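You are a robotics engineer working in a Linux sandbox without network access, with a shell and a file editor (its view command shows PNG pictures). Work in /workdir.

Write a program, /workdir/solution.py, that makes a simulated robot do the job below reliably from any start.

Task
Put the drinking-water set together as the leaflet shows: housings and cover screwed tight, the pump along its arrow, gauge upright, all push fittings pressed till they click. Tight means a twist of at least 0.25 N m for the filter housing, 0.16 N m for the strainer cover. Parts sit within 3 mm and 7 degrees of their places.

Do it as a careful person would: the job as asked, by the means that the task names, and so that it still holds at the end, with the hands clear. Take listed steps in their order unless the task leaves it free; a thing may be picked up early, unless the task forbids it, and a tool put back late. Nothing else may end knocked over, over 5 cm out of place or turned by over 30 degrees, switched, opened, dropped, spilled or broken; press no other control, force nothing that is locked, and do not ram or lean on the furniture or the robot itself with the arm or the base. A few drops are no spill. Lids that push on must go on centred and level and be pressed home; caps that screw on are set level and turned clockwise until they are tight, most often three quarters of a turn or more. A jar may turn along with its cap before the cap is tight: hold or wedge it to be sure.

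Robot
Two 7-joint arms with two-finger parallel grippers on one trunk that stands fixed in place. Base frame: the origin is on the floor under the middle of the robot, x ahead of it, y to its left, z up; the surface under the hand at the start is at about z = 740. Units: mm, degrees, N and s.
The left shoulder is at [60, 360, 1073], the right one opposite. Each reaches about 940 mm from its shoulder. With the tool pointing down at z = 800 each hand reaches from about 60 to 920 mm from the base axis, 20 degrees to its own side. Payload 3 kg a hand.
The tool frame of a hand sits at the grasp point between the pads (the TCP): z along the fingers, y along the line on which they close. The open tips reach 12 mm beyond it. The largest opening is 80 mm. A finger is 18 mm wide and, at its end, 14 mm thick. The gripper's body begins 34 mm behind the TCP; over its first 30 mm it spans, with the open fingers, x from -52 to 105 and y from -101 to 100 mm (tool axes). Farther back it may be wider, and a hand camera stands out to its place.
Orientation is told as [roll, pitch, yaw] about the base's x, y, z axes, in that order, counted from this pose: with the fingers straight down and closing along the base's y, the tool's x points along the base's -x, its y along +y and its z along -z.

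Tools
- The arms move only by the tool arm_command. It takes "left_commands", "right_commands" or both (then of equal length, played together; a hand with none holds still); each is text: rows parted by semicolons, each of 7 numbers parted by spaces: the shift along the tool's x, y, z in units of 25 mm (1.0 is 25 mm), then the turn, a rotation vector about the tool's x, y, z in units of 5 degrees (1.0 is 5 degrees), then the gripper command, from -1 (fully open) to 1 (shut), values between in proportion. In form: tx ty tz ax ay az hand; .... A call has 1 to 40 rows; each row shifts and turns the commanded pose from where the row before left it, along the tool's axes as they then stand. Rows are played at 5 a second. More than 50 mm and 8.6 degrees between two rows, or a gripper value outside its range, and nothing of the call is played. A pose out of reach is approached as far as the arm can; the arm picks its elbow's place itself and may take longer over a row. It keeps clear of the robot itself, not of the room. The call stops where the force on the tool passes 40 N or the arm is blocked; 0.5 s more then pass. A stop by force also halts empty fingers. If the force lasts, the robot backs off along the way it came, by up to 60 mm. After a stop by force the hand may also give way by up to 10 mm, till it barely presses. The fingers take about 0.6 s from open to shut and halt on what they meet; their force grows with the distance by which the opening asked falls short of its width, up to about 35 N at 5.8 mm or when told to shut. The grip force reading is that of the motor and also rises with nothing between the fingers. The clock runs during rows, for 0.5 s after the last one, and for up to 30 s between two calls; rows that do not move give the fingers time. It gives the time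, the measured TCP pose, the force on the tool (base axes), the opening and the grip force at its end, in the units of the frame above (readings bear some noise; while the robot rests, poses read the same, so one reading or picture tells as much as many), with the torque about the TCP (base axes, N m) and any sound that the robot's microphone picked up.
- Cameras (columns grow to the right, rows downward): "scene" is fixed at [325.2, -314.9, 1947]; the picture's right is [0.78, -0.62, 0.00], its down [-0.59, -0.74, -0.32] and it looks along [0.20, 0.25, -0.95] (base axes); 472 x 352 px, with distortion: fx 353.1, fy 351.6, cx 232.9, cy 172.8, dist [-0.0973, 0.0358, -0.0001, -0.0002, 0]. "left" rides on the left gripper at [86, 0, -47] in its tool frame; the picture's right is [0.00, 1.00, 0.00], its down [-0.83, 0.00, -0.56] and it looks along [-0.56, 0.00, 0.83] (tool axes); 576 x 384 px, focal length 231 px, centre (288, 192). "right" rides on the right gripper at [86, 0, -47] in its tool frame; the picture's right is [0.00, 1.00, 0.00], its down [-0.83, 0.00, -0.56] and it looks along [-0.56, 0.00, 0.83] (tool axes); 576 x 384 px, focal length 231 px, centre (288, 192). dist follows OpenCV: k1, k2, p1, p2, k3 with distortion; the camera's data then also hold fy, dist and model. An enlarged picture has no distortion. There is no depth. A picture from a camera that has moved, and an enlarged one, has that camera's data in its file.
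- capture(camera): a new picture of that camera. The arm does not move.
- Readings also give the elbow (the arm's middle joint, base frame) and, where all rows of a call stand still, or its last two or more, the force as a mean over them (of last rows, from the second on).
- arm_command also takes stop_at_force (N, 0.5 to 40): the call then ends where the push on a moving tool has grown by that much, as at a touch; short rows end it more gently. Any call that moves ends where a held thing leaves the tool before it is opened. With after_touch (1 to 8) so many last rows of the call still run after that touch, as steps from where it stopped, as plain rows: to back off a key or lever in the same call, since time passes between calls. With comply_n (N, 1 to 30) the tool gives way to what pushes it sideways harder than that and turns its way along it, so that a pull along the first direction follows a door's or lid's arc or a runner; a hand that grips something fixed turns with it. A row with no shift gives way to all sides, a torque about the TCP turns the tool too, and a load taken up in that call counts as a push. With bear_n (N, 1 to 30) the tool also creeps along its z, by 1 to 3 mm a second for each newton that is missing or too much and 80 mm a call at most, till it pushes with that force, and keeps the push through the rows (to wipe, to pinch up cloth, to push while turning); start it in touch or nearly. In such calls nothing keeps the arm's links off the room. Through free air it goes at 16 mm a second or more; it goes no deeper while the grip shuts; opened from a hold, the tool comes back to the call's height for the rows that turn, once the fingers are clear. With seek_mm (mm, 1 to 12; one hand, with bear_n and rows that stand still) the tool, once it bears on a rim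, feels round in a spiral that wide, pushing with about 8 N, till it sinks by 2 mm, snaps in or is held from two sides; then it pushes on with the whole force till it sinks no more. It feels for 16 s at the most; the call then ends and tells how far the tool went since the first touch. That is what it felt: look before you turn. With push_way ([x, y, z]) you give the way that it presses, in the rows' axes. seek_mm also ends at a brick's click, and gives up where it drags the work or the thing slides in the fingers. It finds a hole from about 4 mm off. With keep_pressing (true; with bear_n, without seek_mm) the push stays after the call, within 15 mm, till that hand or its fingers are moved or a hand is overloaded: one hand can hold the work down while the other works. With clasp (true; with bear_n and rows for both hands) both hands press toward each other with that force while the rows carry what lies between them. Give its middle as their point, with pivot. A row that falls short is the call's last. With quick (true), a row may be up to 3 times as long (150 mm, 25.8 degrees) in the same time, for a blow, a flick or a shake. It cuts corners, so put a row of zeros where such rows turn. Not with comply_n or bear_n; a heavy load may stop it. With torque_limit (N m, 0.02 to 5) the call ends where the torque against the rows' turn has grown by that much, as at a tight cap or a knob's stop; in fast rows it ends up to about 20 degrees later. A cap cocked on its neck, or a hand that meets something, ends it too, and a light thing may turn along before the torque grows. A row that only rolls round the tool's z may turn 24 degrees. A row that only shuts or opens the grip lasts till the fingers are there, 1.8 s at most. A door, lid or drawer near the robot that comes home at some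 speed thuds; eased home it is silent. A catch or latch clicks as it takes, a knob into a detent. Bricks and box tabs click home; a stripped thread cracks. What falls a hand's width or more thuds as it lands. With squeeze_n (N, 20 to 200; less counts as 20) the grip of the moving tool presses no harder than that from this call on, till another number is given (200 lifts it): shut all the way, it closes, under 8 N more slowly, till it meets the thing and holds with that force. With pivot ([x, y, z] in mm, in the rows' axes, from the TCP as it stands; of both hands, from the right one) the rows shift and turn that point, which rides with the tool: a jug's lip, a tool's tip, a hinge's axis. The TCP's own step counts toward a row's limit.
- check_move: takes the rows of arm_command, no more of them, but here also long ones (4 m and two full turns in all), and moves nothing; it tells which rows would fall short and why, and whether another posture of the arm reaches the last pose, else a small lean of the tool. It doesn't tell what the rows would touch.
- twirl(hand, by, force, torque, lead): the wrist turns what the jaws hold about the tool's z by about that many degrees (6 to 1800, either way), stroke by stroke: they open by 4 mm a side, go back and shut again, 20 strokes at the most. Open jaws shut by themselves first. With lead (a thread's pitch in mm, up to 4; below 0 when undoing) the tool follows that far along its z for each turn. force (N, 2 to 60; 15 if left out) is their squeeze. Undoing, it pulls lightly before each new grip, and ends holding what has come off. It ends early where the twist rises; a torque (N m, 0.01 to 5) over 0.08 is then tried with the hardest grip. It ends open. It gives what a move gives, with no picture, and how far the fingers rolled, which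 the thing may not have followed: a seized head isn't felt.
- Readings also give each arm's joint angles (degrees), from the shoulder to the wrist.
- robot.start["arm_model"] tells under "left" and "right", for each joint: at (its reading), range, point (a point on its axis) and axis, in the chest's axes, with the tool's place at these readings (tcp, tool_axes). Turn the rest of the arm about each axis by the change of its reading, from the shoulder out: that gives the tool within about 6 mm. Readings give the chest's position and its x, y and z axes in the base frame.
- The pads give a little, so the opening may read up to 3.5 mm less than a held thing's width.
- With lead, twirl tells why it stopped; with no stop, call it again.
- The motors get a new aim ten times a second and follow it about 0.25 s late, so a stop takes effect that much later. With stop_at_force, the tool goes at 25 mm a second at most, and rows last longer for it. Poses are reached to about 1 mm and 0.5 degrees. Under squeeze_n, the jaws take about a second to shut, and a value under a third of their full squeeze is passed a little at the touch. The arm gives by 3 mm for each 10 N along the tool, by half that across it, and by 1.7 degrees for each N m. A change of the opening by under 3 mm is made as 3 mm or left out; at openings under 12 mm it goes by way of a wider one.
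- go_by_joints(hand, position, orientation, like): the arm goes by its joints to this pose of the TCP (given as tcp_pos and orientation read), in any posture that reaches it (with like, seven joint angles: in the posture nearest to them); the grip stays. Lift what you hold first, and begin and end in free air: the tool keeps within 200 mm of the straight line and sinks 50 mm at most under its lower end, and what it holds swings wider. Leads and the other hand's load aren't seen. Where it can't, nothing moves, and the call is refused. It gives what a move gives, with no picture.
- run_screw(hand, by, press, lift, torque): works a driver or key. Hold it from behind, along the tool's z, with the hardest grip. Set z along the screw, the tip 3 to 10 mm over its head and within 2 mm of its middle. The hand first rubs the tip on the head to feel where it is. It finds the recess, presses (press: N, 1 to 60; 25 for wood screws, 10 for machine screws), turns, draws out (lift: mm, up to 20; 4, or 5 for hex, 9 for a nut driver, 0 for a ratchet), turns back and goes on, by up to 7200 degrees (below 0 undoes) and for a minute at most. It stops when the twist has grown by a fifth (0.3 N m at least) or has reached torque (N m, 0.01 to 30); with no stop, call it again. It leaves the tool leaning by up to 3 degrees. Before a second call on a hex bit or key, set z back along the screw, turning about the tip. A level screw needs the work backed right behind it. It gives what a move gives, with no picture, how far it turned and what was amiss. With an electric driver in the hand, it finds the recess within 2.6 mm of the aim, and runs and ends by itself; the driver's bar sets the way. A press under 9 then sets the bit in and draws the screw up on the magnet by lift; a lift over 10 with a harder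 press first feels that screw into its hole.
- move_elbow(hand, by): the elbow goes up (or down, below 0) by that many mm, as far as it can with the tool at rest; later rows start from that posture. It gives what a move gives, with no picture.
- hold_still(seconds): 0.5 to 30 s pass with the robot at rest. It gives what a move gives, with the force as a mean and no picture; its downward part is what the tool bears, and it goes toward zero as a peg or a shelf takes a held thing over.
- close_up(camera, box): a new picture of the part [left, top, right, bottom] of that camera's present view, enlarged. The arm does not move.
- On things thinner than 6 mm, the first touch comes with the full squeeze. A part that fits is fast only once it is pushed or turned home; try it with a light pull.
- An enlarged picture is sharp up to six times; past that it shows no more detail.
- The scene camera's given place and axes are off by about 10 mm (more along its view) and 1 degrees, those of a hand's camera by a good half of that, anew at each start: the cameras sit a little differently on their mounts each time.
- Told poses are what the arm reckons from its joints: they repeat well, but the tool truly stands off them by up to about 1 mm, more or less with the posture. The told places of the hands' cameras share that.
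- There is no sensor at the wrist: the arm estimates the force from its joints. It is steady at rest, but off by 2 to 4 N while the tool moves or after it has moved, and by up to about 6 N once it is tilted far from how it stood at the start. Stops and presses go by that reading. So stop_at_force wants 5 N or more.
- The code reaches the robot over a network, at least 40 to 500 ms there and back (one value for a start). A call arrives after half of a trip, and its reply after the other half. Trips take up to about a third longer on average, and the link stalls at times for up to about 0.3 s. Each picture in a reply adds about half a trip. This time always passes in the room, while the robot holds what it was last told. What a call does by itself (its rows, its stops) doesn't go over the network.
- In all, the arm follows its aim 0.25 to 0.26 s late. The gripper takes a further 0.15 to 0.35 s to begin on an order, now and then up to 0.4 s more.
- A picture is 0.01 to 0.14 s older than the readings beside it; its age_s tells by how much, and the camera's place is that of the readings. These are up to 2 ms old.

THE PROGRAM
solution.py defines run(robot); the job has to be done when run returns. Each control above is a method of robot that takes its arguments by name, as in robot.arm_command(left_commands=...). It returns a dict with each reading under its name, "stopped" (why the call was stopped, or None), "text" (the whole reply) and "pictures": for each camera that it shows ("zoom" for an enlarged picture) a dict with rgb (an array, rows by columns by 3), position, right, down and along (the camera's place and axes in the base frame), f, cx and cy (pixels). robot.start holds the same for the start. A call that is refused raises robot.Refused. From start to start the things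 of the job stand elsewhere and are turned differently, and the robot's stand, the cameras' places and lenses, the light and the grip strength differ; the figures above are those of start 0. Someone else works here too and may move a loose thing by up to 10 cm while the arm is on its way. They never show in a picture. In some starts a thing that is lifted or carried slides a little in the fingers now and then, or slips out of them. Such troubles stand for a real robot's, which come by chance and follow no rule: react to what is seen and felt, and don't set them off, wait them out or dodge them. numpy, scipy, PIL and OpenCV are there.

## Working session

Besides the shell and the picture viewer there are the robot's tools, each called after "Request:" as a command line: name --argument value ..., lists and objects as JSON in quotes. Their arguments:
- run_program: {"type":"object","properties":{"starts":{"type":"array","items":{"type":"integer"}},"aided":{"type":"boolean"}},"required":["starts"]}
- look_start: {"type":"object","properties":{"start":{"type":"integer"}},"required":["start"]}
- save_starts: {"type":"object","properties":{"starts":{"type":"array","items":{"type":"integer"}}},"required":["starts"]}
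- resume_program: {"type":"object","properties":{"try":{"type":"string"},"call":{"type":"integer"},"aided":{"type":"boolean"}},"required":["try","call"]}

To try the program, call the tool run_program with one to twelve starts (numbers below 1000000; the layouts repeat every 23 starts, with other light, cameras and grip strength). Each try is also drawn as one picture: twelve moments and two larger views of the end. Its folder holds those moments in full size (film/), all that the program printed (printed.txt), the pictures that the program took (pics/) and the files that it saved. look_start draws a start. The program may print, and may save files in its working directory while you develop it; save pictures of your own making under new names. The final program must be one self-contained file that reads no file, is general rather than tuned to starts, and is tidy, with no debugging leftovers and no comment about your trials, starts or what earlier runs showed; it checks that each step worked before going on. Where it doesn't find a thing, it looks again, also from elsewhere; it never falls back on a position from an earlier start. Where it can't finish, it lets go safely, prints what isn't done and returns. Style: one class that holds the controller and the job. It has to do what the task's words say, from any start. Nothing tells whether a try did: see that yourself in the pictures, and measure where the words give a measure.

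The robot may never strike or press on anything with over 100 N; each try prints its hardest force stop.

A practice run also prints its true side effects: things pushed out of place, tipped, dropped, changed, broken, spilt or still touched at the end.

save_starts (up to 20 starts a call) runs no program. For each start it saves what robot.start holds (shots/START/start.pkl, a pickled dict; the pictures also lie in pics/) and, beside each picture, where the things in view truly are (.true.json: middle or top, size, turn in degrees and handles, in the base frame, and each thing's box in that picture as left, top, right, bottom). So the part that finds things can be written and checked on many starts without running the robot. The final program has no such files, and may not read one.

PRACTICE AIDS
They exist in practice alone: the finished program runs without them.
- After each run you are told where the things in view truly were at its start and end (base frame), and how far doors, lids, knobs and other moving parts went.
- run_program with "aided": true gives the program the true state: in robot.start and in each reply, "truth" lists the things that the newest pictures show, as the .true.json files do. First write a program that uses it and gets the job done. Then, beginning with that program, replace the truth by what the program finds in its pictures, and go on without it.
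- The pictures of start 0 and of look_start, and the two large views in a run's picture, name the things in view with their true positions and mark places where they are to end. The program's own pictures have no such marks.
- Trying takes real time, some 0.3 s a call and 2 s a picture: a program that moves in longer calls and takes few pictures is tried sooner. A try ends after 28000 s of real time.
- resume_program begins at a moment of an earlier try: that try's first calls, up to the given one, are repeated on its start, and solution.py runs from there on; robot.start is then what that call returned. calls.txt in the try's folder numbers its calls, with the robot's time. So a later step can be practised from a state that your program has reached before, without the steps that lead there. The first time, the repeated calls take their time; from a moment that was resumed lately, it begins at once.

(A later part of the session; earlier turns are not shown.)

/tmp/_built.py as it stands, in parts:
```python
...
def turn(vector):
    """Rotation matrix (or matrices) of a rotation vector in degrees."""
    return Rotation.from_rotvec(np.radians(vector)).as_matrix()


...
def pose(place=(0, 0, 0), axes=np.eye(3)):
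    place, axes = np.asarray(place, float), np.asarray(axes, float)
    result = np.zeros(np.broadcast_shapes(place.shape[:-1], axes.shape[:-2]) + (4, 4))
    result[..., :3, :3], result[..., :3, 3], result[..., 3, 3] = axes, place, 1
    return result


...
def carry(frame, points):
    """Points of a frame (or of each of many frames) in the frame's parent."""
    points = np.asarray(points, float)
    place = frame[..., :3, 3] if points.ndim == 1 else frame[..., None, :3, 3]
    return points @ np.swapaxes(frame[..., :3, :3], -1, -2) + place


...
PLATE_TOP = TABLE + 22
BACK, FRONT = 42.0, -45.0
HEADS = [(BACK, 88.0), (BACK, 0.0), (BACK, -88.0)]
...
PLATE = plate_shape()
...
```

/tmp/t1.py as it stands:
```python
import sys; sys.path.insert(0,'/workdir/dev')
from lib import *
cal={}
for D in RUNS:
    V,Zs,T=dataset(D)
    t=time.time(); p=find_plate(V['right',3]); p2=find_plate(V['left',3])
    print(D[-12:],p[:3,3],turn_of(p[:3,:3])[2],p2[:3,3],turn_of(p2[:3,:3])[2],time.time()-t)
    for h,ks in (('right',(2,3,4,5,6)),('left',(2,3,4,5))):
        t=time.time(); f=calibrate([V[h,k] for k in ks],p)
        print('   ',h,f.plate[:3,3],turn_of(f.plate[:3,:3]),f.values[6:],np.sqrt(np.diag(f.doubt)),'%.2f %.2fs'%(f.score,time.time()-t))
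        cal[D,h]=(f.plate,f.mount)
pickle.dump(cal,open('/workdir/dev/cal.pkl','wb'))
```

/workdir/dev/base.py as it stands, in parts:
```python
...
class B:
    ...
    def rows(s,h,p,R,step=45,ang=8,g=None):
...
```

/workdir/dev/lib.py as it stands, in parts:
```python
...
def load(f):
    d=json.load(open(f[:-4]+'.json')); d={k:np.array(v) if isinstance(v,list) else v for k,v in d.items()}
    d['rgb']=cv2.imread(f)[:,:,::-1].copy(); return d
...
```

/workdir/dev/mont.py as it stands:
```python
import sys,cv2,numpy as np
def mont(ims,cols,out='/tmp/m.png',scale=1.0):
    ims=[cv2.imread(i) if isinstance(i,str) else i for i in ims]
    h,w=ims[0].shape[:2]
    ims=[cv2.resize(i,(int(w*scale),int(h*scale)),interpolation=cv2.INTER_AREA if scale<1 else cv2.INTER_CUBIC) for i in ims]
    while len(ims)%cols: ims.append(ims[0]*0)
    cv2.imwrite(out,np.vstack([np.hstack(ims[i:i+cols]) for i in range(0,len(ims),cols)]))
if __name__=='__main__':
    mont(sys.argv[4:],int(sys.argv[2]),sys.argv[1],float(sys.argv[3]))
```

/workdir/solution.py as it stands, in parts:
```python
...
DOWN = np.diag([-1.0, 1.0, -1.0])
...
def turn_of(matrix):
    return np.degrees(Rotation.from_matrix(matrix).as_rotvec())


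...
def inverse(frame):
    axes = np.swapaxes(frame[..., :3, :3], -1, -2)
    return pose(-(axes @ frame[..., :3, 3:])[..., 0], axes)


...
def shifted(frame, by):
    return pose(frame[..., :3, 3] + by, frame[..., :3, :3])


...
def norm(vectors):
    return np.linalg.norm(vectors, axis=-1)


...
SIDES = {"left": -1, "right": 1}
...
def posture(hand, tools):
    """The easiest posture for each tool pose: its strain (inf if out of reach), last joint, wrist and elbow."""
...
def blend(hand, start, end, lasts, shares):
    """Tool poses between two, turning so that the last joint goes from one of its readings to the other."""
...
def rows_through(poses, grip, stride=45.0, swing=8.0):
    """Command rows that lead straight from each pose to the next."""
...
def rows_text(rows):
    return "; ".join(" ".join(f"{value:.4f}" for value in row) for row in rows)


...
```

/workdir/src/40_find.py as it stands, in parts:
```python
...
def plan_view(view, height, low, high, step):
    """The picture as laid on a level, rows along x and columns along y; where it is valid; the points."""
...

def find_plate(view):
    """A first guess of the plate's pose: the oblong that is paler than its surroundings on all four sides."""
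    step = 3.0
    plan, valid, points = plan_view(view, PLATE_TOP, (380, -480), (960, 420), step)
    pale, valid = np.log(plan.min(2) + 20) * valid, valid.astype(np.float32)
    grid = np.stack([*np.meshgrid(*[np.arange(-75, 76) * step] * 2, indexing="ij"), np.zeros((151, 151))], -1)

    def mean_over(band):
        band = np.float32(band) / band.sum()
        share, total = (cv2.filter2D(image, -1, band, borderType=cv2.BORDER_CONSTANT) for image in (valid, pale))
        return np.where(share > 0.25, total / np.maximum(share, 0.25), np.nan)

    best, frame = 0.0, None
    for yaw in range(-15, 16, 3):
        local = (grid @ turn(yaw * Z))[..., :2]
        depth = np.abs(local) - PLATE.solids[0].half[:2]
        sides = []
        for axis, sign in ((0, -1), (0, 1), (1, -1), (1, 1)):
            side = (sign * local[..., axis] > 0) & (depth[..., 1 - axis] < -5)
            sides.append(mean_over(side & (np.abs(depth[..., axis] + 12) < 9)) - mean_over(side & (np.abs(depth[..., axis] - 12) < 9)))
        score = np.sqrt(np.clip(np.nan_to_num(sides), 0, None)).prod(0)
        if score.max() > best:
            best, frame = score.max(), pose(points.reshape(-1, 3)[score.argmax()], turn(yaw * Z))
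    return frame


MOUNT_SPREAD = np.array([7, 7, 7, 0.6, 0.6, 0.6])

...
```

```bash
cd /workdir && python3 - <<'E'
s=open('/workdir/src/40_find.py').read()
a=s.index('def find_plate'); b=s.index('MOUNT_SPREAD')
s=s[:a]+'''def find_plate(view):
    """A first guess of the plate's pose, from its pale outline and the dark frame of its tray."""
    step = 3.0
    plan, valid, points = plan_view(view, PLATE_TOP, (380, -480), (960, 420), step)
    pale = np.where(valid, np.log(plan.min(2) + 20), np.nan)
    grid = np.stack([*np.meshgrid(*[np.arange(-75, 76) * step] * 2, indexing="ij"), np.zeros((151, 151))], -1)
    rises = {(axis, sign): cv2.dilate(np.clip(np.nan_to_num(np.roll(pale, sign, axis) - np.roll(pale, -sign, axis)), 0, 0.15), np.ones((4, 4)))
             for axis in (0, 1) for sign in (-1, 1)}
    best, frame = 0.0, None
    for yaw in range(-16, 17, 2):
        score = 0
        for centre, half in (((0, 0), PLATE.solids[0].half[:2]), ((FRONT, 0), (23, 44))):
            local = (grid @ turn(yaw * Z))[..., :2] - centre
            for (axis, sign), rise in rises.items():
                line = (np.abs(sign * local[..., axis] - half[axis]) < step / 2) & (np.abs(local[..., 1 - axis]) < half[1 - axis])
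                score = score + cv2.filter2D(rise, -1, np.float32(line) / line.sum(), borderType=cv2.BORDER_CONSTANT)
        if score.max() > best:
            best, frame = score.max(), pose(points.reshape(-1, 3)[score.argmax()], turn(yaw * Z))
    return frame


'''+s[b:]
open('/workdir/src/40_find.py','w').write(s)
E
python3 /tmp/t1.py
```

```text
s/009_start1 [671. -96. 762.] 0.0 [ 680. -102.  762.] 0.0 0.9323592185974121
    right [ 669.87 -100.79  763.82] [-0.07 -0.02 -0.11] [ 1.52  0.34 -7.81  0.27 -0.66 -0.02] [0.06 0.06 0.25 0.04 0.06 0.05 0.32 0.41 0.18 0.05 0.05 0.03] 0.50 0.93s
    left [ 669.73 -100.56  762.35] [0.01 0.06 0.11] [0.27 0.87 1.39 0.41 0.42 0.  ] [0.14 0.07 0.47 0.04 0.06 0.06 0.29 0.55 0.31 0.06 0.06 0.04] 0.59 0.84s
/010_start12 [671. -42. 762.] 0.0 [686. -42. 762.] 0.0 0.9192249774932861
    right [668.98 -50.04 762.7 ] [-0.01  0.1  -0.2 ] [  0.47  -0.34 -14.85   0.14  -0.67   0.21] [0.06 0.06 0.25 0.04 0.06 0.05 0.33 0.42 0.17 0.05 0.05 0.04] 0.57 0.86s
    left [669.93 -50.19 761.75] [0.06 0.07 0.05] [ 0.83 -6.96  1.13  0.16 -0.62  0.06] [0.09 0.07 0.47 0.05 0.06 0.07 0.32 0.56 0.31 0.07 0.06 0.04] 0.57 0.85s
/010_start13 [668. -48. 762.] -2.0 [680. -48. 762.] 0.0 0.8990306854248047
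    right [669.36 -49.87 763.28] [-0.03  0.08 -0.01] [ 5.63 -0.36  8.67 -0.33 -0.61  0.15] [0.05 0.06 0.24 0.04 0.06 0.05 0.29 0.38 0.16 0.05 0.05 0.03] 0.52 0.81s
    left [669.3  -49.78 762.92] [0.05 0.07 0.14] [-0.82 -4.44  1.48 -0.13  0.12 -0.32] [0.09 0.08 0.46 0.05 0.06 0.07 0.31 0.55 0.31 0.06 0.06 0.04] 0.56 0.70s
/010_start18 [668. -51. 762.] -2.0 [677. -51. 762.] 0.0 0.9687211513519287
    right [669.84 -49.84 763.01] [ 0.01  0.03 -0.05] [ 1.11  3.17  1.47  0.02 -0.55 -0.2 ] [0.05 0.06 0.24 0.04 0.06 0.05 0.31 0.4  0.16 0.05 0.05 0.03] 0.55 1.07s
    left [670.33 -49.66 762.47] [-0.01  0.07  0.1 ] [ 2.13 -2.04  6.44 -0.1   0.02 -0.27] [0.09 0.08 0.47 0.05 0.06 0.06 0.31 0.56 0.31 0.07 0.06 0.04] 0.56 0.72s
s/010_start2 [680. -57. 762.] 0.0 [680. -45. 762.] 0.0 0.8390543460845947
    right [669.57 -49.98 762.57] [-0.02  0.06  0.05] [ 5.47 -5.96 -1.73  0.25  0.37  0.11] [0.05 0.06 0.24 0.04 0.06 0.05 0.3  0.39 0.16 0.05 0.05 0.03] 0.56 0.79s
    left [668.4  -49.84 761.96] [ 0.13  0.18 -0.1 ] [-0.31 -6.66  4.08  0.27 -0.16  0.35] [0.09 0.07 0.47 0.04 0.06 0.06 0.31 0.55 0.31 0.06 0.06 0.04] 0.59 0.67s
/010_start20 [659.  -3. 762.] 0.0 [677.   3. 762.] 0.0 0.8377621173858643
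    right [670.07   0.24 763.24] [0.   0.06 0.01] [-0.65  8.23 -4.05 -0.43  0.15 -0.17] [0.08 0.06 0.25 0.04 0.06 0.05 0.33 0.4  0.17 0.04 0.06 0.04] 0.54 0.74s
    left [671.95   0.37 762.09] [-0.04  0.04  0.37] [-2.27  4.42 -1.12  0.47 -0.01 -0.31] [0.07 0.08 0.47 0.05 0.07 0.07 0.36 0.59 0.33 0.07 0.06 0.04] 0.54 0.60s
/010_start22 [ 725. -147.  762.] 0.0 [ 722. -150.  762.] 0.0 0.7698509693145752
    right [ 720.39 -149.32  762.23] [-0.02 -0.02  0.08] [ 1.3   1.02 13.91  0.42 -0.48  0.34] [0.08 0.08 0.23 0.05 0.06 0.05 0.32 0.36 0.18 0.05 0.05 0.03] 0.54 0.72s
    left [ 720.2  -150.04  762.05] [0.04 0.01 0.03] [-2.21  5.66  0.51  0.31  0.16 -0.11] [0.21 0.12 0.47 0.05 0.06 0.07 0.33 0.58 0.33 0.06 0.06 0.04] 0.55 0.59s
s/010_start3 [ 671. -141.  762.] 0.0 [ 683. -150.  762.] 0.0 0.8028078079223633
    right [ 669.75 -150.01  763.15] [-0.08  0.03 -0.08] [-4.11 -1.2  -5.35 -0.19 -0.06  0.62] [0.08 0.06 0.23 0.04 0.06 0.04 0.27 0.39 0.17 0.05 0.04 0.03] 0.53 0.72s
    left [ 671.87 -150.49  762.28] [-0.09  0.12  0.24] [ 1.68 -4.44 -5.68 -0.38  0.44 -0.54] [0.2  0.09 0.48 0.04 0.06 0.07 0.31 0.55 0.33 0.05 0.06 0.04] 0.57 0.56s
s/010_start5 [668.  54. 762.] 2.0 [671.  60. 762.] 0.0 0.7201778888702393
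    right [670.27  49.77 762.72] [ 0.01 -0.   -0.01] [ -3.57  -0.23 -10.62  -0.13  -0.19   0.2 ] [0.12 0.07 0.25 0.04 0.06 0.05 0.31 0.37 0.17 0.04 0.05 0.04] 0.59 0.70s
    left [670.05  49.98 762.42] [0.01 0.01 0.29] [-2.85  1.56  9.15  0.    0.28 -0.52] [0.09 0.08 0.48 0.05 0.07 0.07 0.37 0.58 0.33 0.08 0.07 0.04] 0.52 0.59s
s/010_start6 [728.  -6. 762.] -2.0 [734.   6. 762.] 0.0 0.7415897846221924
    right [719.39   0.31 762.56] [ 0.    0.02 -0.14] [4.37 0.45 6.68 0.37 0.03 0.01] [0.08 0.07 0.25 0.04 0.06 0.05 0.32 0.38 0.18 0.04 0.05 0.03] 0.58 0.75s
    left [719.36   0.17 762.13] [0.11 0.05 0.12] [ -3.56 -10.09  -3.68  -0.57   0.55   0.1 ] [0.08 0.12 0.47 0.05 0.06 0.07 0.38 0.53 0.32 0.06 0.07 0.04] 0.62 0.66s
s/010_start7 [671. -57. 762.] 0.0 [689. -54. 762.] 0.0 0.8251264095306396
    right [669.91 -50.35 763.48] [ 0.04  0.12 -0.05] [2.51 3.65 2.77 0.32 0.25 0.01] [0.05 0.06 0.24 0.04 0.06 0.05 0.31 0.39 0.15 0.05 0.05 0.03] 0.58 0.80s
    left [669.9  -50.69 762.46] [0.03 0.1  0.13] [  5.03  -4.92 -10.07   0.28   0.26   0.26] [0.1  0.07 0.47 0.05 0.06 0.07 0.34 0.58 0.31 0.07 0.06 0.04] 0.55 0.70s
```

```bash
cd /workdir
cat > dev/exp_base.py <<'E'

import json
np.set_printoptions(precision=2,suppress=True,linewidth=200)
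def tilted(bearing,tilt,flip=False):
    """fingers lean to point along bearing; camera low unless flip"""
    return turn(bearing*Z)@turn(-tilt*Y)@DOWN@turn(180*flip*Z)
class E:
    def __init__(s,robot):
        s.robot=robot; s.now=robot.start; s.open={h:80. for h in SIDES}; s.things={}; s.note(s.now); s.n=0
    def note(s,r):
        t=r.get('truth',[]); t=t.get('things',[]) if isinstance(t,dict) else t
        s.seen=t
    def tool(s,h): return pose(s.now[h+'_tcp_pos'],Rotation.from_euler('xyz',s.now[h+'_orientation'],degrees=True).as_matrix()@DOWN)
    def g(s,h): return 1-s.open[h]/40
    def play(s,h,rows,say=None,**k):
        for i in range(0,len(rows),40):
            s.now=s.robot.arm_command(**{h+'_commands':rows_text(rows[i:i+40])},**k)
            if s.now['stopped']: break
        if say or s.now['stopped']: s.say(h,say or '')
        return s.now['stopped']
    def say(s,h,w):
        n=s.now; extra={k:v for k,v in n.items() if not k.startswith(('left','right','chest')) and k not in('text','pictures','truth','time','stopped')}
        print(w,'t%.0f'%n['time'],n[h+'_tcp_pos'],n[h+'_orientation'],'F',n[h+'_force'],'T',n[h+'_ft_torque'],'w',n[h+'_grip_width'],n[h+'_finger_force'],'j7',n[h+'_joint angles'][6],n['stopped'] or '',extra or '')
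    def line(s,h,t,stride=20,say=None,**k): return s.play(h,rows_through([s.tool(h),t],s.g(h),stride),say,**k)
    def up(s,h,dz,stride=20,say=None,**k): return s.line(h,shifted(s.tool(h),dz*Z),stride,say,**k)
    def go(s,h,t,z=900):
        a=s.tool(h); a2=a.copy(); a2[2,3]=max(a[2,3],z); b=t.copy(); b[2,3]=max(t[2,3],z)
        p=posture(h,t)
        if not np.isfinite(p.strain[0]): print('UNREACHABLE',t[:3,3])
        P=[a,*blend(h,a2,b,(s.now[h+'_joint angles'][6],p.last[0]),np.linspace(0,1,7)),t]
        s.play(h,rows_through(P,s.g(h),35)); s.settle(h,t)
    def settle(s,h,t):
        for _ in range(3):
            d=inverse(t)@s.tool(h)
            if norm(d[:3,3])<0.5 and norm(turn_of(d[:3,:3]))<0.3: return
            s.line(h,t)
        d=inverse(t)@s.tool(h)
        if norm(d[:3,3])>1.5: print('off',d[:3,3],turn_of(d[:3,:3]),s.now[h+'_joint angles'])
    def grip(s,h,w,say=None,**k):
        s.open[h]=w; s.play(h,[[0]*6+[s.g(h)]]*2,say,**k)
    def still(s,h,n,say=None,**k): return s.play(h,[[0]*6+[s.g(h)]]*n,say,**k)
    def shot(s,h,box=None):
        r=s.robot.capture(camera=h) if box is None else s.robot.close_up(camera=h,box=box)
        s.note(r); return r['pictures'][h if box is None else 'zoom']
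    def tell(s,name):
        for t in s.seen:
            if name in t['name']: print('   ',t['name'],t['centre'],'yaw',t['yaw'],'tilt',t['tilt'],t['size'],t.get('foot_top_z'))
    def park(s,h): s.go(h,pose((380,-520*SIDES[h],1080),DOWN))
E
cat > dev/mk.sh <<'E'
#!/bin/bash
cd /workdir; cat src/[0-5]*.py dev/exp_base.py $1 > solution.py; python3 -m py_compile solution.py
E
chmod +x dev/mk.sh
python3 - <<'E'
import json
for s in (0,2,7):
  T={}
  import glob
  for f in glob.glob('/workdir/shots/%d/pics/*.true.json'%s)+glob.glob('/workdir/shots/%d/*.true.json'%s):
    d=json.load(open(f)); d=d['things'] if isinstance(d,dict) else d
    for t in d: T[t['name'],tuple(t['centre'])]=t
  print(s)
  for k in sorted(T): print('  ',k,T[k]['yaw'],T[k]['tilt'])
E
grep -h -i "true\|end" runs/008_start0/printed.txt | head; ls runs/008_start0; cat runs/008_start0/calls.txt | head -5
```

```text
0
   ('black cartridge', (384.0, 249.0, 775.0)) -12.0 0
   ('blue hose tail', (456.0, -80.0, 749.0)) 45.0 90
   ('filter housing', (466.0, 149.0, 768.0)) 35.0 90
   ('filter housing', (815.0, -208.0, 768.0)) -89.0 90
   ('filter housing', (918.0, -346.0, 768.0)) 166.0 90
   ('green hose tail', (817.0, -488.0, 749.0)) 60.0 90
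   ('link pipe', (449.0, -337.0, 748.0)) -78.0 90
   ('link pipe', (890.0, -476.0, 748.0)) 110.0 90
   ('orange cartridge', (819.0, 322.0, 775.0)) -74.0 0
   ('seal ring', (522.0, 329.0, 750.0)) -96.0 0
   ('seal ring', (612.0, 319.0, 750.0)) -96.0 0
   ('seal ring', (701.0, 309.0, 750.0)) -96.0 0
   ('strainer cover', (528.0, -16.0, 760.0)) -29.0 90
   ('strainer mesh', (583.0, 463.0, 757.0)) 6.0 0
   ('water pump', (715.0, -421.0, 765.0)) -146.0 0
   ('white cartridge', (604.0, 225.0, 775.0)) -85.0 0
2
   ('black cartridge', (513.0, 27.0, 775.0)) -31.0 0
   ('blue hose tail', (544.0, -225.0, 749.0)) -48.0 90
   ('filter housing', (788.0, 212.0, 768.0)) 46.0 90
   ('filter housing', (819.0, -36.0, 768.0)) -147.0 90
   ('filter housing', (829.0, -244.0, 768.0)) 55.0 90
   ('green hose tail', (426.0, -305.0, 749.0)) 40.0 90
   ('link pipe', (741.0, -389.0, 748.0)) 137.0 90
   ('link pipe', (852.0, -377.0, 748.0)) -113.0 90
   ('orange cartridge', (547.0, 213.0, 775.0)) 63.0 0
   ('seal ring', (632.0, 368.0, 750.0)) -84.0 0
   ('seal ring', (721.0, 377.0, 750.0)) -84.0 0
   ('seal ring', (811.0, 386.0, 750.0)) -84.0 0
   ('strainer cover', (785.0, 67.0, 760.0)) -3.0 90
   ('strainer mesh', (542.0, 97.0, 757.0)) -147.0 0
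   ('water pump', (453.0, -173.0, 765.0)) -152.0 0
   ('white cartridge', (418.0, 268.0, 775.0)) -25.0 0
7
   ('black cartridge', (408.0, 178.0, 775.0)) -37.0 0
   ('blue hose tail', (444.0, -185.0, 749.0)) 42.0 90
   ('filter housing', (767.0, -554.0, 768.0)) -91.0 90
   ('filter housing', (872.0, 422.0, 768.0)) 113.0 90
   ('filter housing', (915.0, -297.0, 768.0)) -8.0 90
   ('green hose tail', (829.0, -446.0, 749.0)) -102.0 90
   ('link pipe', (455.0, -374.0, 748.0)) -135.0 90
   ('link pipe', (500.0, -68.0, 748.0)) 81.0 90
   ('orange cartridge', (493.0, 114.0, 775.0)) 14.0 0
   ('seal ring', (583.0, 380.0, 750.0)) -86.0 0
   ('seal ring', (673.0, 386.0, 750.0)) -86.0 0
   ('seal ring', (763.0, 393.0, 750.0)) -86.0 0
   ('strainer cover', (729.0, 209.0, 760.0)) -118.0 90
   ('strainer mesh', (815.0, 163.0, 757.0)) 46.0 0
   ('water pump', (757.0, -299.0, 765.0)) -123.0 0
   ('white cartridge', (812.0, 218.0, 775.0)) 4.0 0
calls.txt
film
film.png
pics
printed.txt
solution.py
1 1.4 s arm_command
2 4.5 s arm_command
3 6.7 s arm_command
4 7.6 s arm_command
5 7.8 s capture
```

```bash
cd /workdir && cat > dev/e1.py <<'E'
def run(robot):
    s=E(robot); h='left'; s.park('right')
    PL=pose((670,-50,762))
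    for ring,head,off,w,tilt,b in (((522,329),0,0,55,0,0),((612,319),1,2.5,56,0,0),((701,309),2,0,53,20,-35)):
        t=pose((*ring,758.5-tilt*.1),tilted(-6,tilt))
        s.grip(h,70); s.go(h,shifted(t,30*Z)); s.shot(h); s.line(h,t); s.settle(h,t); s.grip(h,w,'gripped'); 
        s.up(h,40,say='lifted'); s.shot(h); s.shot(h,[168,170,408,330]); s.tell('ring')
        g=pose(carry(PL,(*HEADS[head],0))+(off,0,11),tilted(b,tilt))
        s.go(h,shifted(g,40*Z),860); s.shot(h,[168,170,408,330]); s.say(h,'hover')
        s.line(h,shifted(g,4*Z),4,'down',stop_at_force=8); s.shot(h,[168,170,408,330]); s.tell('ring')
        s.grip(h,66); s.up(h,60); s.shot(h,[168,120,408,280]); s.tell('ring')
    for c,head,off,tilt,b in (((604,225),0,0,0,0),((384,249),1,2.5,0,0),((819,322),2,0,20,-35)):
        t=pose((*c,795),tilted(0,tilt))
        s.grip(h,55); s.go(h,shifted(t,50*Z)); s.line(h,t); s.settle(h,t); s.grip(h,0,'gripped',squeeze_n=20)
        s.up(h,60,say='lifted'); s.shot(h); s.tell('cartr')
        g=pose(carry(PL,(*HEADS[head],21+55))+(off,0,0),tilted(b,tilt))
        s.go(h,shifted(g,28*Z),940); s.shot(h,[168,90,408,250]); s.say(h,'hover')
        for k in range(7):
            if s.up(h,-5,2,'down',stop_at_force=12): break
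        s.shot(h,[168,90,408,250]); s.tell('cartr')
        s.still(h,6,'press',bear_n=25,push_way=list(s.tool(h)[:3,:3].T@-Z)); s.shot(h,[168,90,408,250]); s.tell('cartr')
        s.grip(h,50,'open'); s.up(h,60); s.shot(h); s.tell('cartr')
E
dev/mk.sh dev/e1.py
```

```text
(no output)
```

Request:
run_program --starts '[0]' --aided true

```text
start 0: the program ran to its end; ended at 192 s after 152 calls; force stops 2, the hardest at 54 N; side effects: none; picture: runs/011_start0/film.png
truly, at the start (base frame, mm): seal ring middle [522.0, 329.0, 750.0], turned -96.0 degrees; white cartridge middle [604.0, 225.0, 775.0], turned -85.0 degrees; seal ring middle [612.0, 319.0, 750.0], turned -96.0 degrees; black cartridge middle [384.0, 249.0, 775.0], turned -12.0 degrees; seal ring middle [701.0, 309.0, 750.0], turned -96.0 degrees; orange cartridge middle [819.0, 322.0, 775.0], turned -74.0 degrees; strainer mesh middle [583.0, 463.0, 757.0], turned 6.0 degrees; filter housing middle [918.0, -346.0, 768.0], turned 166.0 degrees; filter housing middle [815.0, -208.0, 768.0], turned -89.0 degrees; filter housing middle [466.0, 149.0, 768.0], turned 35.0 degrees; strainer cover middle [528.0, -16.0, 760.0], turned -29.0 degrees; water pump middle [715.0, -421.0, 765.0], turned -146.0 degrees; link pipe middle [449.0, -337.0, 748.0], turned -78.0 degrees; blue hose tail middle [456.0, -80.0, 749.0], turned 45.0 degrees; link pipe middle [890.0, -476.0, 748.0], turned 110.0 degrees; green hose tail middle [817.0, -488.0, 749.0], turned 60.0 degrees
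truly, at the end (base frame, mm): white cartridge middle [712.0, 37.0, 819.0], turned -75.0 degrees; seal ring middle [612.0, 319.0, 750.0], turned -96.0 degrees; black cartridge middle [713.0, -51.0, 819.0], turned -15.0 degrees; seal ring middle [701.0, 310.0, 750.0], turned -98.0 degrees; orange cartridge middle [712.0, -139.0, 819.0], turned -110.0 degrees; strainer mesh middle [583.0, 463.0, 757.0], turned 6.0 degrees; filter housing middle [918.0, -346.0, 768.0], turned 166.0 degrees; filter housing middle [815.0, -208.0, 768.0], turned -89.0 degrees; filter housing middle [466.0, 149.0, 768.0], turned 35.0 degrees; strainer cover middle [528.0, -16.0, 760.0], turned -29.0 degrees; water pump middle [715.0, -421.0, 765.0], turned -146.0 degrees; link pipe middle [449.0, -337.0, 748.0], turned -78.0 degrees; blue hose tail middle [456.0, -80.0, 749.0], turned 45.0 degrees; link pipe middle [890.0, -476.0, 748.0], turned 110.0 degrees; green hose tail middle [817.0, -488.0, 749.0], turned 60.0 degrees; pressure gauge middle [516.0, -239.0, 760.0], turned 47.0 degrees
idge [818.0, 322.0, 835.0] yaw -74.0 tilt 0 [34.0, 34.0, 70.0] [800.0, 870.0]
hover t177 [712.3, -137.8, 865.9] [0.0, -19.9, -35.4] F [-0.8, 1.4, -2.0] T [0.0, 0.01, 0.2] w 32.9 17.4 j7 9.1  {'stops so far': '2, the hardest at 54 N'}
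down t179 [712.3, -137.8, 861.1] [0.0, -19.9, -35.4] F [-1.3, 2.1, -2.9] T [-0.1, -0.05, 0.21] w 32.9 17.4 j7 9.1  {'stops so far': '2, the hardest at 54 N'}
down t180 [712.6, -137.9, 856.1] [0.0, -19.9, -35.4] F [0.0, 2.3, -0.8] T [-0.09, -0.03, 0.25] w 32.9 18.0 j7 9.1  {'stops so far': '2, the hardest at 54 N'}
down t181 [712.4, -137.8, 850.4] [0.0, -20.0, -35.4] F [-1.0, 0.8, -1.2] T [0.09, -0.15, 0.41] w 32.9 17.0 j7 9.2  {'stops so far': '2, the hardest at 54 N'}
down t182 [712.0, -137.7, 846.2] [0.0, -20.2, -35.4] F [0.6, 0.9, -0.9] T [-0.28, -0.13, 0.25] w 32.9 17.7 j7 9.3  {'stops so far': '2, the hardest at 54 N'}
down t184 [712.1, -138.2, 840.7] [0.0, -19.9, -35.4] F [-1.3, 1.1, -1.8] T [-0.01, -0.13, 0.34] w 32.9 17.3 j7 9.3  {'stops so far': '2, the hardest at 54 N'}
down t185 [712.2, -137.8, 838.8] [0.0, -20.1, -35.4] F [-1.0, -1.8, 2.7] T [0.21, -0.19, 0.42] w 32.9 17.0 j7 9.3  {'stops so far': '2, the hardest at 54 N'}
down t186 [712.6, -138.1, 838.8] [-0.1, -20.3, -35.3] F [-2.5, 0.0, 9.6] T [0.16, -0.01, 0.34] w 32.9 17.4 j7 9.4  {'stops so far': '2, the hardest at 54 N'}
    white cartridge [712.0, 37.0, 819.0] yaw -75.0 tilt 0 [34.0, 34.0, 70.0] [784.0, 854.0]
    black cartridge [713.0, -51.0, 819.0] yaw -15.0 tilt 0 [34.0, 34.0, 70.0] [784.0, 854.0]
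    orange cartridge [712.0, -138.0, 819.0] yaw -110.0 tilt 0 [34.0, 34.0, 70.0] [784.0, 854.0]
press t188 [713.4, -139.2, 831.3] [0.0, -20.9, -35.3] F [-3.3, 6.3, 22.7] T [-0.11, 0.06, 0.23] w 32.9 21.5 j7 9.6  {'stops so far': '2, the hardest at 54 N'}
    white cartridge [712.0, 37.0, 819.0] yaw -75.0 tilt 0 [34.0, 34.0, 70.0] [784.0, 854.0]
    black cartridge [713.0, -51.0, 819.0] yaw -15.0 tilt 0 [34.0, 34.0, 70.0] [784.0, 854.0]
    orange cartridge [713.0, -139.0, 819.0] yaw -110.0 tilt 0 [34.0, 34.0, 70.0] [784.0, 854.0]
open t191 [713.2, -139.2, 831.2] [0.0, -20.9, -35.3] F [-0.5, 1.5, -0.7] T [0.09, -0.14, 0.29] w 49.8 0.0 j7 9.7  {'stops so far': '2, the hardest at 54 N'}
    white cartridge [712.0, 37.0, 819.0] yaw -75.0 tilt 0 [34.0, 34.0, 70.0] [784.0, 854.0]
    black cartridge [713.0, -51.0, 819.0] yaw -15.0 tilt 0 [34.0, 34.0, 70.0] [784.0, 854.0]
    orange cartridge [712.0, -139.0, 819.0] yaw -110.0 tilt 0 [34.0, 34.0, 70.0] [784.0, 854.0]
```

```bash
cd /workdir; grep -v "^down" runs/011_start0/printed.txt | cut -c1-260 | head -70; ls runs/011_start0/pics | head -40
```

```text
gripped t12 [522.1, 329.2, 758.7] [0.1, 0.2, -6.1] F [0.3, 2.1, -1.0] T [-0.27, -0.26, 0.24] w 55.4 1.9 j7 -0.5  
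lifted t13 [521.2, 329.2, 798.3] [0.1, 0.2, -6.1] F [-1.0, 1.3, -1.3] T [-0.18, -0.26, 0.11] w 55.0 0.0 j7 -0.8  
    seal ring [522.0, 328.0, 750.0] yaw -97.0 tilt 0 [58.0, 57.0, 5.0] [748.0, 753.0]
    seal ring [612.0, 319.0, 750.0] yaw -96.0 tilt 0 [58.0, 57.0, 5.0] [748.0, 753.0]
    seal ring [701.0, 309.0, 750.0] yaw -96.0 tilt 0 [58.0, 57.0, 5.0] [748.0, 753.0]
hover t20 [711.8, 38.4, 812.7] [-0.2, -0.2, 0.0] F [2.0, 2.0, -1.5] T [-0.23, -0.01, 0.03] w 55.0 0.1 j7 28.8  
    seal ring [522.0, 328.0, 750.0] yaw -97.0 tilt 0 [58.0, 57.0, 5.0] [748.0, 753.0]
    seal ring [612.0, 319.0, 750.0] yaw -96.0 tilt 0 [58.0, 57.0, 5.0] [748.0, 753.0]
    seal ring [701.0, 309.0, 750.0] yaw -96.0 tilt 0 [58.0, 57.0, 5.0] [748.0, 753.0]
    seal ring [522.0, 328.0, 750.0] yaw -97.0 tilt 0 [58.0, 57.0, 5.0] [748.0, 753.0]
    seal ring [612.0, 319.0, 750.0] yaw -96.0 tilt 0 [58.0, 57.0, 5.0] [748.0, 753.0]
    seal ring [701.0, 309.0, 750.0] yaw -96.0 tilt 0 [58.0, 57.0, 5.0] [748.0, 753.0]
 t37 [617.3, 315.1, 771.8] [-3.9, -1.0, -6.9] F [0.5, 1.2, 0.8] T [-0.16, -0.2, 0.13] w 70.0 0.1 j7 -5.8 stopped in row 1 (left hand): the force on the tool passed its limit at 54 N (the readings are from after the stop); the commanded pose is now the measured
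 t39 [616.7, 318.0, 772.2] [-3.3, -0.7, -6.1] F [0.1, 0.8, -0.1] T [0.15, -0.12, 0.16] w 70.0 0.0 j7 -4.6 stopped in row 1 (left hand): the force on the tool passed its limit at 49 N (the readings are from after the stop); the commanded pose is now the measure
off [ -4.78  -0.5  -13.7 ] [ 3.3  -0.7   0.12] [-1.8, 32.3, 5.3, 124.1, 1.3, 23.2, -4.6]
gripped t40 [616.6, 319.7, 772.2] [-2.3, -0.6, -6.0] F [0.1, 1.4, 1.1] T [-0.28, -0.16, 0.14] w 55.9 0.1 j7 -3.3  {'stops so far': '2, the hardest at 54 N'}
lifted t41 [616.4, 319.7, 811.3] [-2.0, -0.6, -6.0] F [-0.9, 3.1, -1.5] T [-0.3, -0.14, 0.03] w 55.9 0.0 j7 -3.1  {'stops so far': '2, the hardest at 54 N'}
    seal ring [522.0, 328.0, 750.0] yaw -97.0 tilt 0 [58.0, 57.0, 5.0] [748.0, 753.0]
    seal ring [612.0, 319.0, 750.0] yaw -96.0 tilt 0 [58.0, 57.0, 5.0] [748.0, 753.0]
    seal ring [701.0, 309.0, 750.0] yaw -96.0 tilt 0 [58.0, 57.0, 5.0] [748.0, 753.0]
hover t48 [715.3, -49.9, 813.4] [0.1, -0.4, 0.2] F [-0.8, 2.0, -1.3] T [-0.25, -0.14, 0.13] w 55.9 0.1 j7 34.5  {'stops so far': '2, the hardest at 54 N'}
    seal ring [522.0, 328.0, 750.0] yaw -97.0 tilt 0 [58.0, 57.0, 5.0] [748.0, 753.0]
    seal ring [612.0, 319.0, 750.0] yaw -96.0 tilt 0 [58.0, 57.0, 5.0] [748.0, 753.0]
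    seal ring [701.0, 309.0, 750.0] yaw -96.0 tilt 0 [58.0, 57.0, 5.0] [748.0, 753.0]
    seal ring [522.0, 328.0, 750.0] yaw -97.0 tilt 0 [58.0, 57.0, 5.0] [748.0, 753.0]
    seal ring [612.0, 319.0, 750.0] yaw -96.0 tilt 0 [58.0, 57.0, 5.0] [748.0, 753.0]
    seal ring [701.0, 309.0, 750.0] yaw -96.0 tilt 0 [58.0, 57.0, 5.0] [748.0, 753.0]
off [-1.06  1.21 -0.04] [-0.1  -0.   -0.28] [2.4, 42.6, 1.4, 116.2, -4.3, 1.3, 1.8]
gripped t68 [701.9, 309.9, 756.7] [0.4, -20.2, -5.9] F [0.1, 0.7, -1.0] T [-0.1, 0.04, 0.05] w 53.2 1.5 j7 2.2  {'stops so far': '2, the hardest at 54 N'}
lifted t69 [701.0, 310.0, 796.7] [0.4, -20.2, -5.9] F [-0.6, 0.3, -3.8] T [0.11, -0.25, 0.18] w 53.1 0.8 j7 1.9  {'stops so far': '2, the hardest at 54 N'}
    seal ring [522.0, 328.0, 750.0] yaw -97.0 tilt 0 [58.0, 57.0, 5.0] [748.0, 753.0]
    seal ring [612.0, 319.0, 750.0] yaw -96.0 tilt 0 [58.0, 57.0, 5.0] [748.0, 753.0]
    seal ring [701.0, 310.0, 772.0] yaw -97.0 tilt 1 [58.0, 57.0, 5.0] [770.0, 775.0]
hover t77 [711.8, -138.2, 813.4] [-0.2, -19.9, -34.8] F [-0.8, 1.6, -0.8] T [0.01, -0.02, 0.18] w 52.9 0.0 j7 8.4  {'stops so far': '2, the hardest at 54 N'}
    seal ring [522.0, 328.0, 750.0] yaw -97.0 tilt 0 [58.0, 57.0, 5.0] [748.0, 753.0]
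    seal ring [612.0, 319.0, 750.0] yaw -96.0 tilt 0 [58.0, 57.0, 5.0] [748.0, 753.0]
    seal ring [701.0, 310.0, 750.0] yaw -98.0 tilt 0 [58.0, 57.0, 5.0] [748.0, 753.0]
    seal ring [522.0, 328.0, 750.0] yaw -97.0 tilt 0 [58.0, 57.0, 5.0] [748.0, 753.0]
    seal ring [612.0, 319.0, 750.0] yaw -96.0 tilt 0 [58.0, 57.0, 5.0] [748.0, 753.0]
    seal ring [701.0, 310.0, 750.0] yaw -98.0 tilt 0 [58.0, 57.0, 5.0] [748.0, 753.0]
gripped t96 [603.8, 225.1, 794.9] [0.1, 0.0, 0.1] F [-0.4, 1.8, -1.0] T [-0.14, -0.15, 0.2] w 33.8 17.1 j7 14.2  {'stops so far': '2, the hardest at 54 N'}
lifted t97 [604.4, 224.4, 855.2] [0.2, 0.0, 0.1] F [-0.8, 0.8, -3.0] T [-0.18, -0.4, 0.14] w 33.8 17.6 j7 14.3  {'stops so far': '2, the hardest at 54 N'}
    white cartridge [604.0, 224.0, 835.0] yaw -84.0 tilt 0 [34.0, 34.0, 70.0] [800.0, 870.0]
    black cartridge [384.0, 249.0, 775.0] yaw -12.0 tilt 0 [34.0, 34.0, 70.0] [740.0, 810.0]
    orange cartridge [819.0, 322.0, 775.0] yaw -74.0 tilt 0 [34.0, 34.0, 70.0] [740.0, 810.0]
hover t102 [712.1, 37.9, 866.0] [0.1, 0.0, 0.1] F [-0.8, 2.6, -1.9] T [-0.4, -0.14, 0.18] w 33.8 17.2 j7 27.9  {'stops so far': '2, the hardest at 54 N'}
    white cartridge [713.0, 38.0, 819.0] yaw -84.0 tilt 0 [34.0, 34.0, 70.0] [784.0, 854.0]
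    black cartridge [384.0, 249.0, 775.0] yaw -12.0 tilt 0 [34.0, 34.0, 70.0] [740.0, 810.0]
    orange cartridge [819.0, 322.0, 775.0] yaw -74.0 tilt 0 [34.0, 34.0, 70.0] [740.0, 810.0]
press t113 [713.3, 37.2, 824.1] [-0.1, -0.1, 0.1] F [1.4, 2.5, 10.5] T [-0.07, 0.01, 0.22] w 32.9 17.7 j7 27.8  {'stops so far': '2, the hardest at 54 N'}
    white cartridge [712.0, 37.0, 819.0] yaw -75.0 tilt 0 [34.0, 34.0, 70.0] [784.0, 854.0]
    black cartridge [384.0, 249.0, 775.0] yaw -12.0 tilt 0 [34.0, 34.0, 70.0] [740.0, 810.0]
    orange cartridge [819.0, 322.0, 775.0] yaw -74.0 tilt 0 [34.0, 34.0, 70.0] [740.0, 810.0]
open t116 [713.2, 37.2, 824.0] [-0.1, -0.1, 0.1] F [0.9, 2.9, -1.7] T [-0.42, -0.04, 0.24] w 49.8 0.0 j7 27.8  {'stops so far': '2, the hardest at 54 N'}
    white cartridge [712.0, 37.0, 819.0] yaw -75.0 tilt 0 [34.0, 34.0, 70.0] [784.0, 854.0]
    black cartridge [384.0, 249.0, 775.0] yaw -12.0 tilt 0 [34.0, 34.0, 70.0] [740.0, 810.0]
    orange cartridge [819.0, 322.0, 775.0] yaw -74.0 tilt 0 [34.0, 34.0, 70.0] [740.0, 810.0]
gripped t131 [384.6, 249.0, 795.0] [0.3, 0.3, 0.1] F [-0.5, 2.4, -1.4] T [-0.15, -0.25, 0.18] w 33.1 17.8 j7 20.7  {'stops so far': '2, the hardest at 54 N'}
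lifted t132 [383.8, 249.8, 855.3] [0.4, 0.3, 0.1] F [0.7, 1.5, -2.2] T [0.02, -0.29, 0.19] w 33.1 17.4 j7 19.2  {'stops so far': '2, the hardest at 54 N'}
    white cartridge [712.0, 37.0, 819.0] yaw -75.0 tilt 0 [34.0, 34.0, 70.0] [784.0, 854.0]
    black cartridge [383.0, 250.0, 835.0] yaw -13.0 tilt 0 [34.0, 34.0, 70.0] [800.0, 870.0]
    orange cartridge [819.0, 322.0, 775.0] yaw -74.0 tilt 0 [34.0, 34.0, 70.0] [740.0, 810.0]
hover t139 [714.5, -49.7, 866.1] [-0.1, -0.2, 0.1] F [0.7, 1.4, -1.5] T [-0.17, -0.25, 0.21] w 33.1 17.0 j7 34.6  {'stops so far': '2, the hardest at 54 N'}
    white cartridge [712.0, 37.0, 819.0] yaw -75.0 tilt 0 [34.0, 34.0, 70.0] [784.0, 854.0]
    black cartridge [713.0, -51.0, 819.0] yaw -14.0 tilt 0 [34.0, 34.0, 70.0] [784.0, 854.0]
    orange cartridge [819.0, 322.0, 775.0] yaw -74.0 tilt 0 [34.0, 34.0, 70.0] [740.0, 810.0]
press t151 [716.3, -50.6, 832.3] [-0.3, -0.5, -0.1] F [-4.5, 5.4, 22.8] T [-0.15, -0.19, 0.32] w 32.9 20.1 j7 34.3  {'stops so far': '2, the hardest at 54 N'}
    white cartridge [712.0, 37.0, 819.0] yaw -75.0 tilt 0 [34.0, 34.0, 70.0] [784.0, 854.0]
    black cartridge [712.0, -51.0, 819.0] yaw -15.0 tilt 0 [34.0, 34.0, 70.0] [784.0, 854.0]
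    orange cartridge [819.0, 322.0, 775.0] yaw -74.0 tilt 0 [34.0, 34.0, 70.0] [740.0, 810.0]
000_left.json
000_left.png
000_right.json
000_right.png
000_scene.json
000_scene.png
007_left.json
007_left.png
012_left.json
012_left.png
013_zoom.json
013_zoom.png
019_zoom.json
019_zoom.png
022_zoom.json
022_zoom.png
025_zoom.json
025_zoom.png
032_left.json
032_left.png
040_left.json
040_left.png
041_zoom.json
041_zoom.png
047_zoom.json
047_zoom.png
050_zoom.json
050_zoom.png
053_zoom.json
053_zoom.png
060_left.json
060_left.png
068_left.json
068_left.png
069_zoom.json
069_zoom.png
075_zoom.json
075_zoom.png
078_zoom.json
078_zoom.png
```

```bash
cd /workdir/runs/011_start0/pics && ls *.png | tr '\n' ' '; python3 /workdir/dev/mont.py /tmp/m.png 3 0.9 007_left.png 012_left.png 013_zoom.png 022_zoom.png 060_left.png 068_left.png 069_zoom.png 090_left.png 095_zoom.png 2>&1 | tail -1
```

```text
000_left.png 000_right.png 000_scene.png 007_left.png 012_left.png 013_zoom.png 019_zoom.png 022_zoom.png 025_zoom.png 032_left.png 040_left.png 041_zoom.png 047_zoom.png 050_zoom.png 053_zoom.png 060_left.png 068_left.png 069_zoom.png 075_zoom.png 078_zoom.png 081_zoom.png 093_left.png 097_zoom.png 106_zoom.png 109_zoom.png 112_left.png 126_left.png 130_zoom.png 139_zoom.png 141_zoom.png 145_left.png 157_left.png 163_zoom.png 172_zoom.png 174_zoom.png 177_left.png 
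```

```bash
cd /workdir/runs/011_start0/pics && python3 /workdir/dev/mont.py /tmp/m.png 3 0.9 007_left.png 012_left.png 013_zoom.png 022_zoom.png 060_left.png 068_left.png 069_zoom.png 093_left.png 097_zoom.png
```

```text
(no output)
```

View /tmp/m.png

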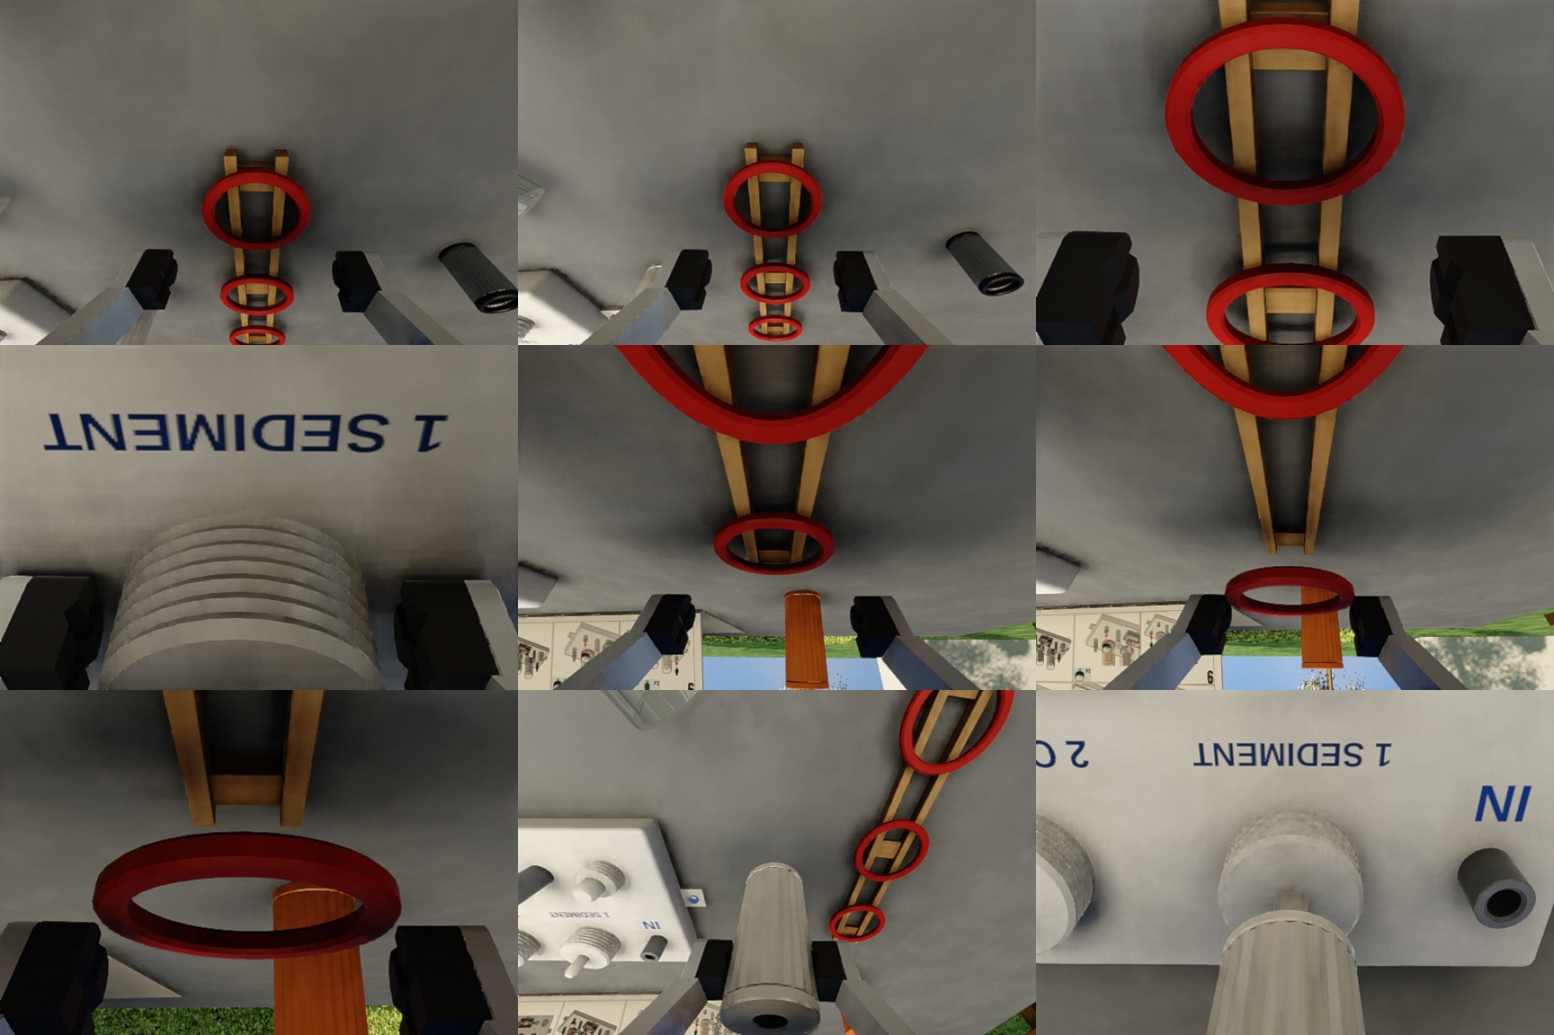

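```bash
cd /workdir && sed -i "s/'time','stopped')/'time','stopped','stops so far')/" dev/exp_base.py && cat > dev/e1.py <<'E'
def run(robot):
    s=E(robot); h='left'; s.park('right')
    PL=pose((670,-50,762))
    t=pose((604,225,795),tilted(0,0))
    s.grip(h,55); s.go(h,shifted(t,50*Z)); s.line(h,t); s.grip(h,0); s.up(h,30); s.line(h,pose((480,450,825),DOWN)); s.up(h,-29); s.grip(h,55); s.up(h,60)
    B=[198,220,378,340]
    for ring,head,off,ws,tilt,b in (((522,329),0,0,(58,55,52),0,0),((612,319),1,2.5,(54,),0,0),((701,309),2,0,(50,),20,-35)):
        t=pose((*ring,754+tilt*.1),tilted(-6,tilt))
        s.grip(h,70); s.go(h,shifted(t,30*Z)); s.line(h,t); s.settle(h,t); s.shot(h,B)
        for w in ws: s.grip(h,w,'gripped'); s.shot(h,B)
        s.up(h,40,say='lifted'); s.shot(h,B); s.tell('ring')
        g=pose(carry(PL,(*HEADS[head],0))+(off,0,14+tilt*.1),tilted(b,tilt))
        s.go(h,shifted(g,32*Z),860); s.shot(h,B); s.say(h,'hover')
        s.line(h,shifted(g,1*Z),4,'down',stop_at_force=8); s.shot(h,B); s.tell('ring')
        s.grip(h,66); s.up(h,40); s.shot(h,[198,150,378,270]); s.tell('ring')
E
dev/mk.sh dev/e1.py
```

```text
(no output)
```

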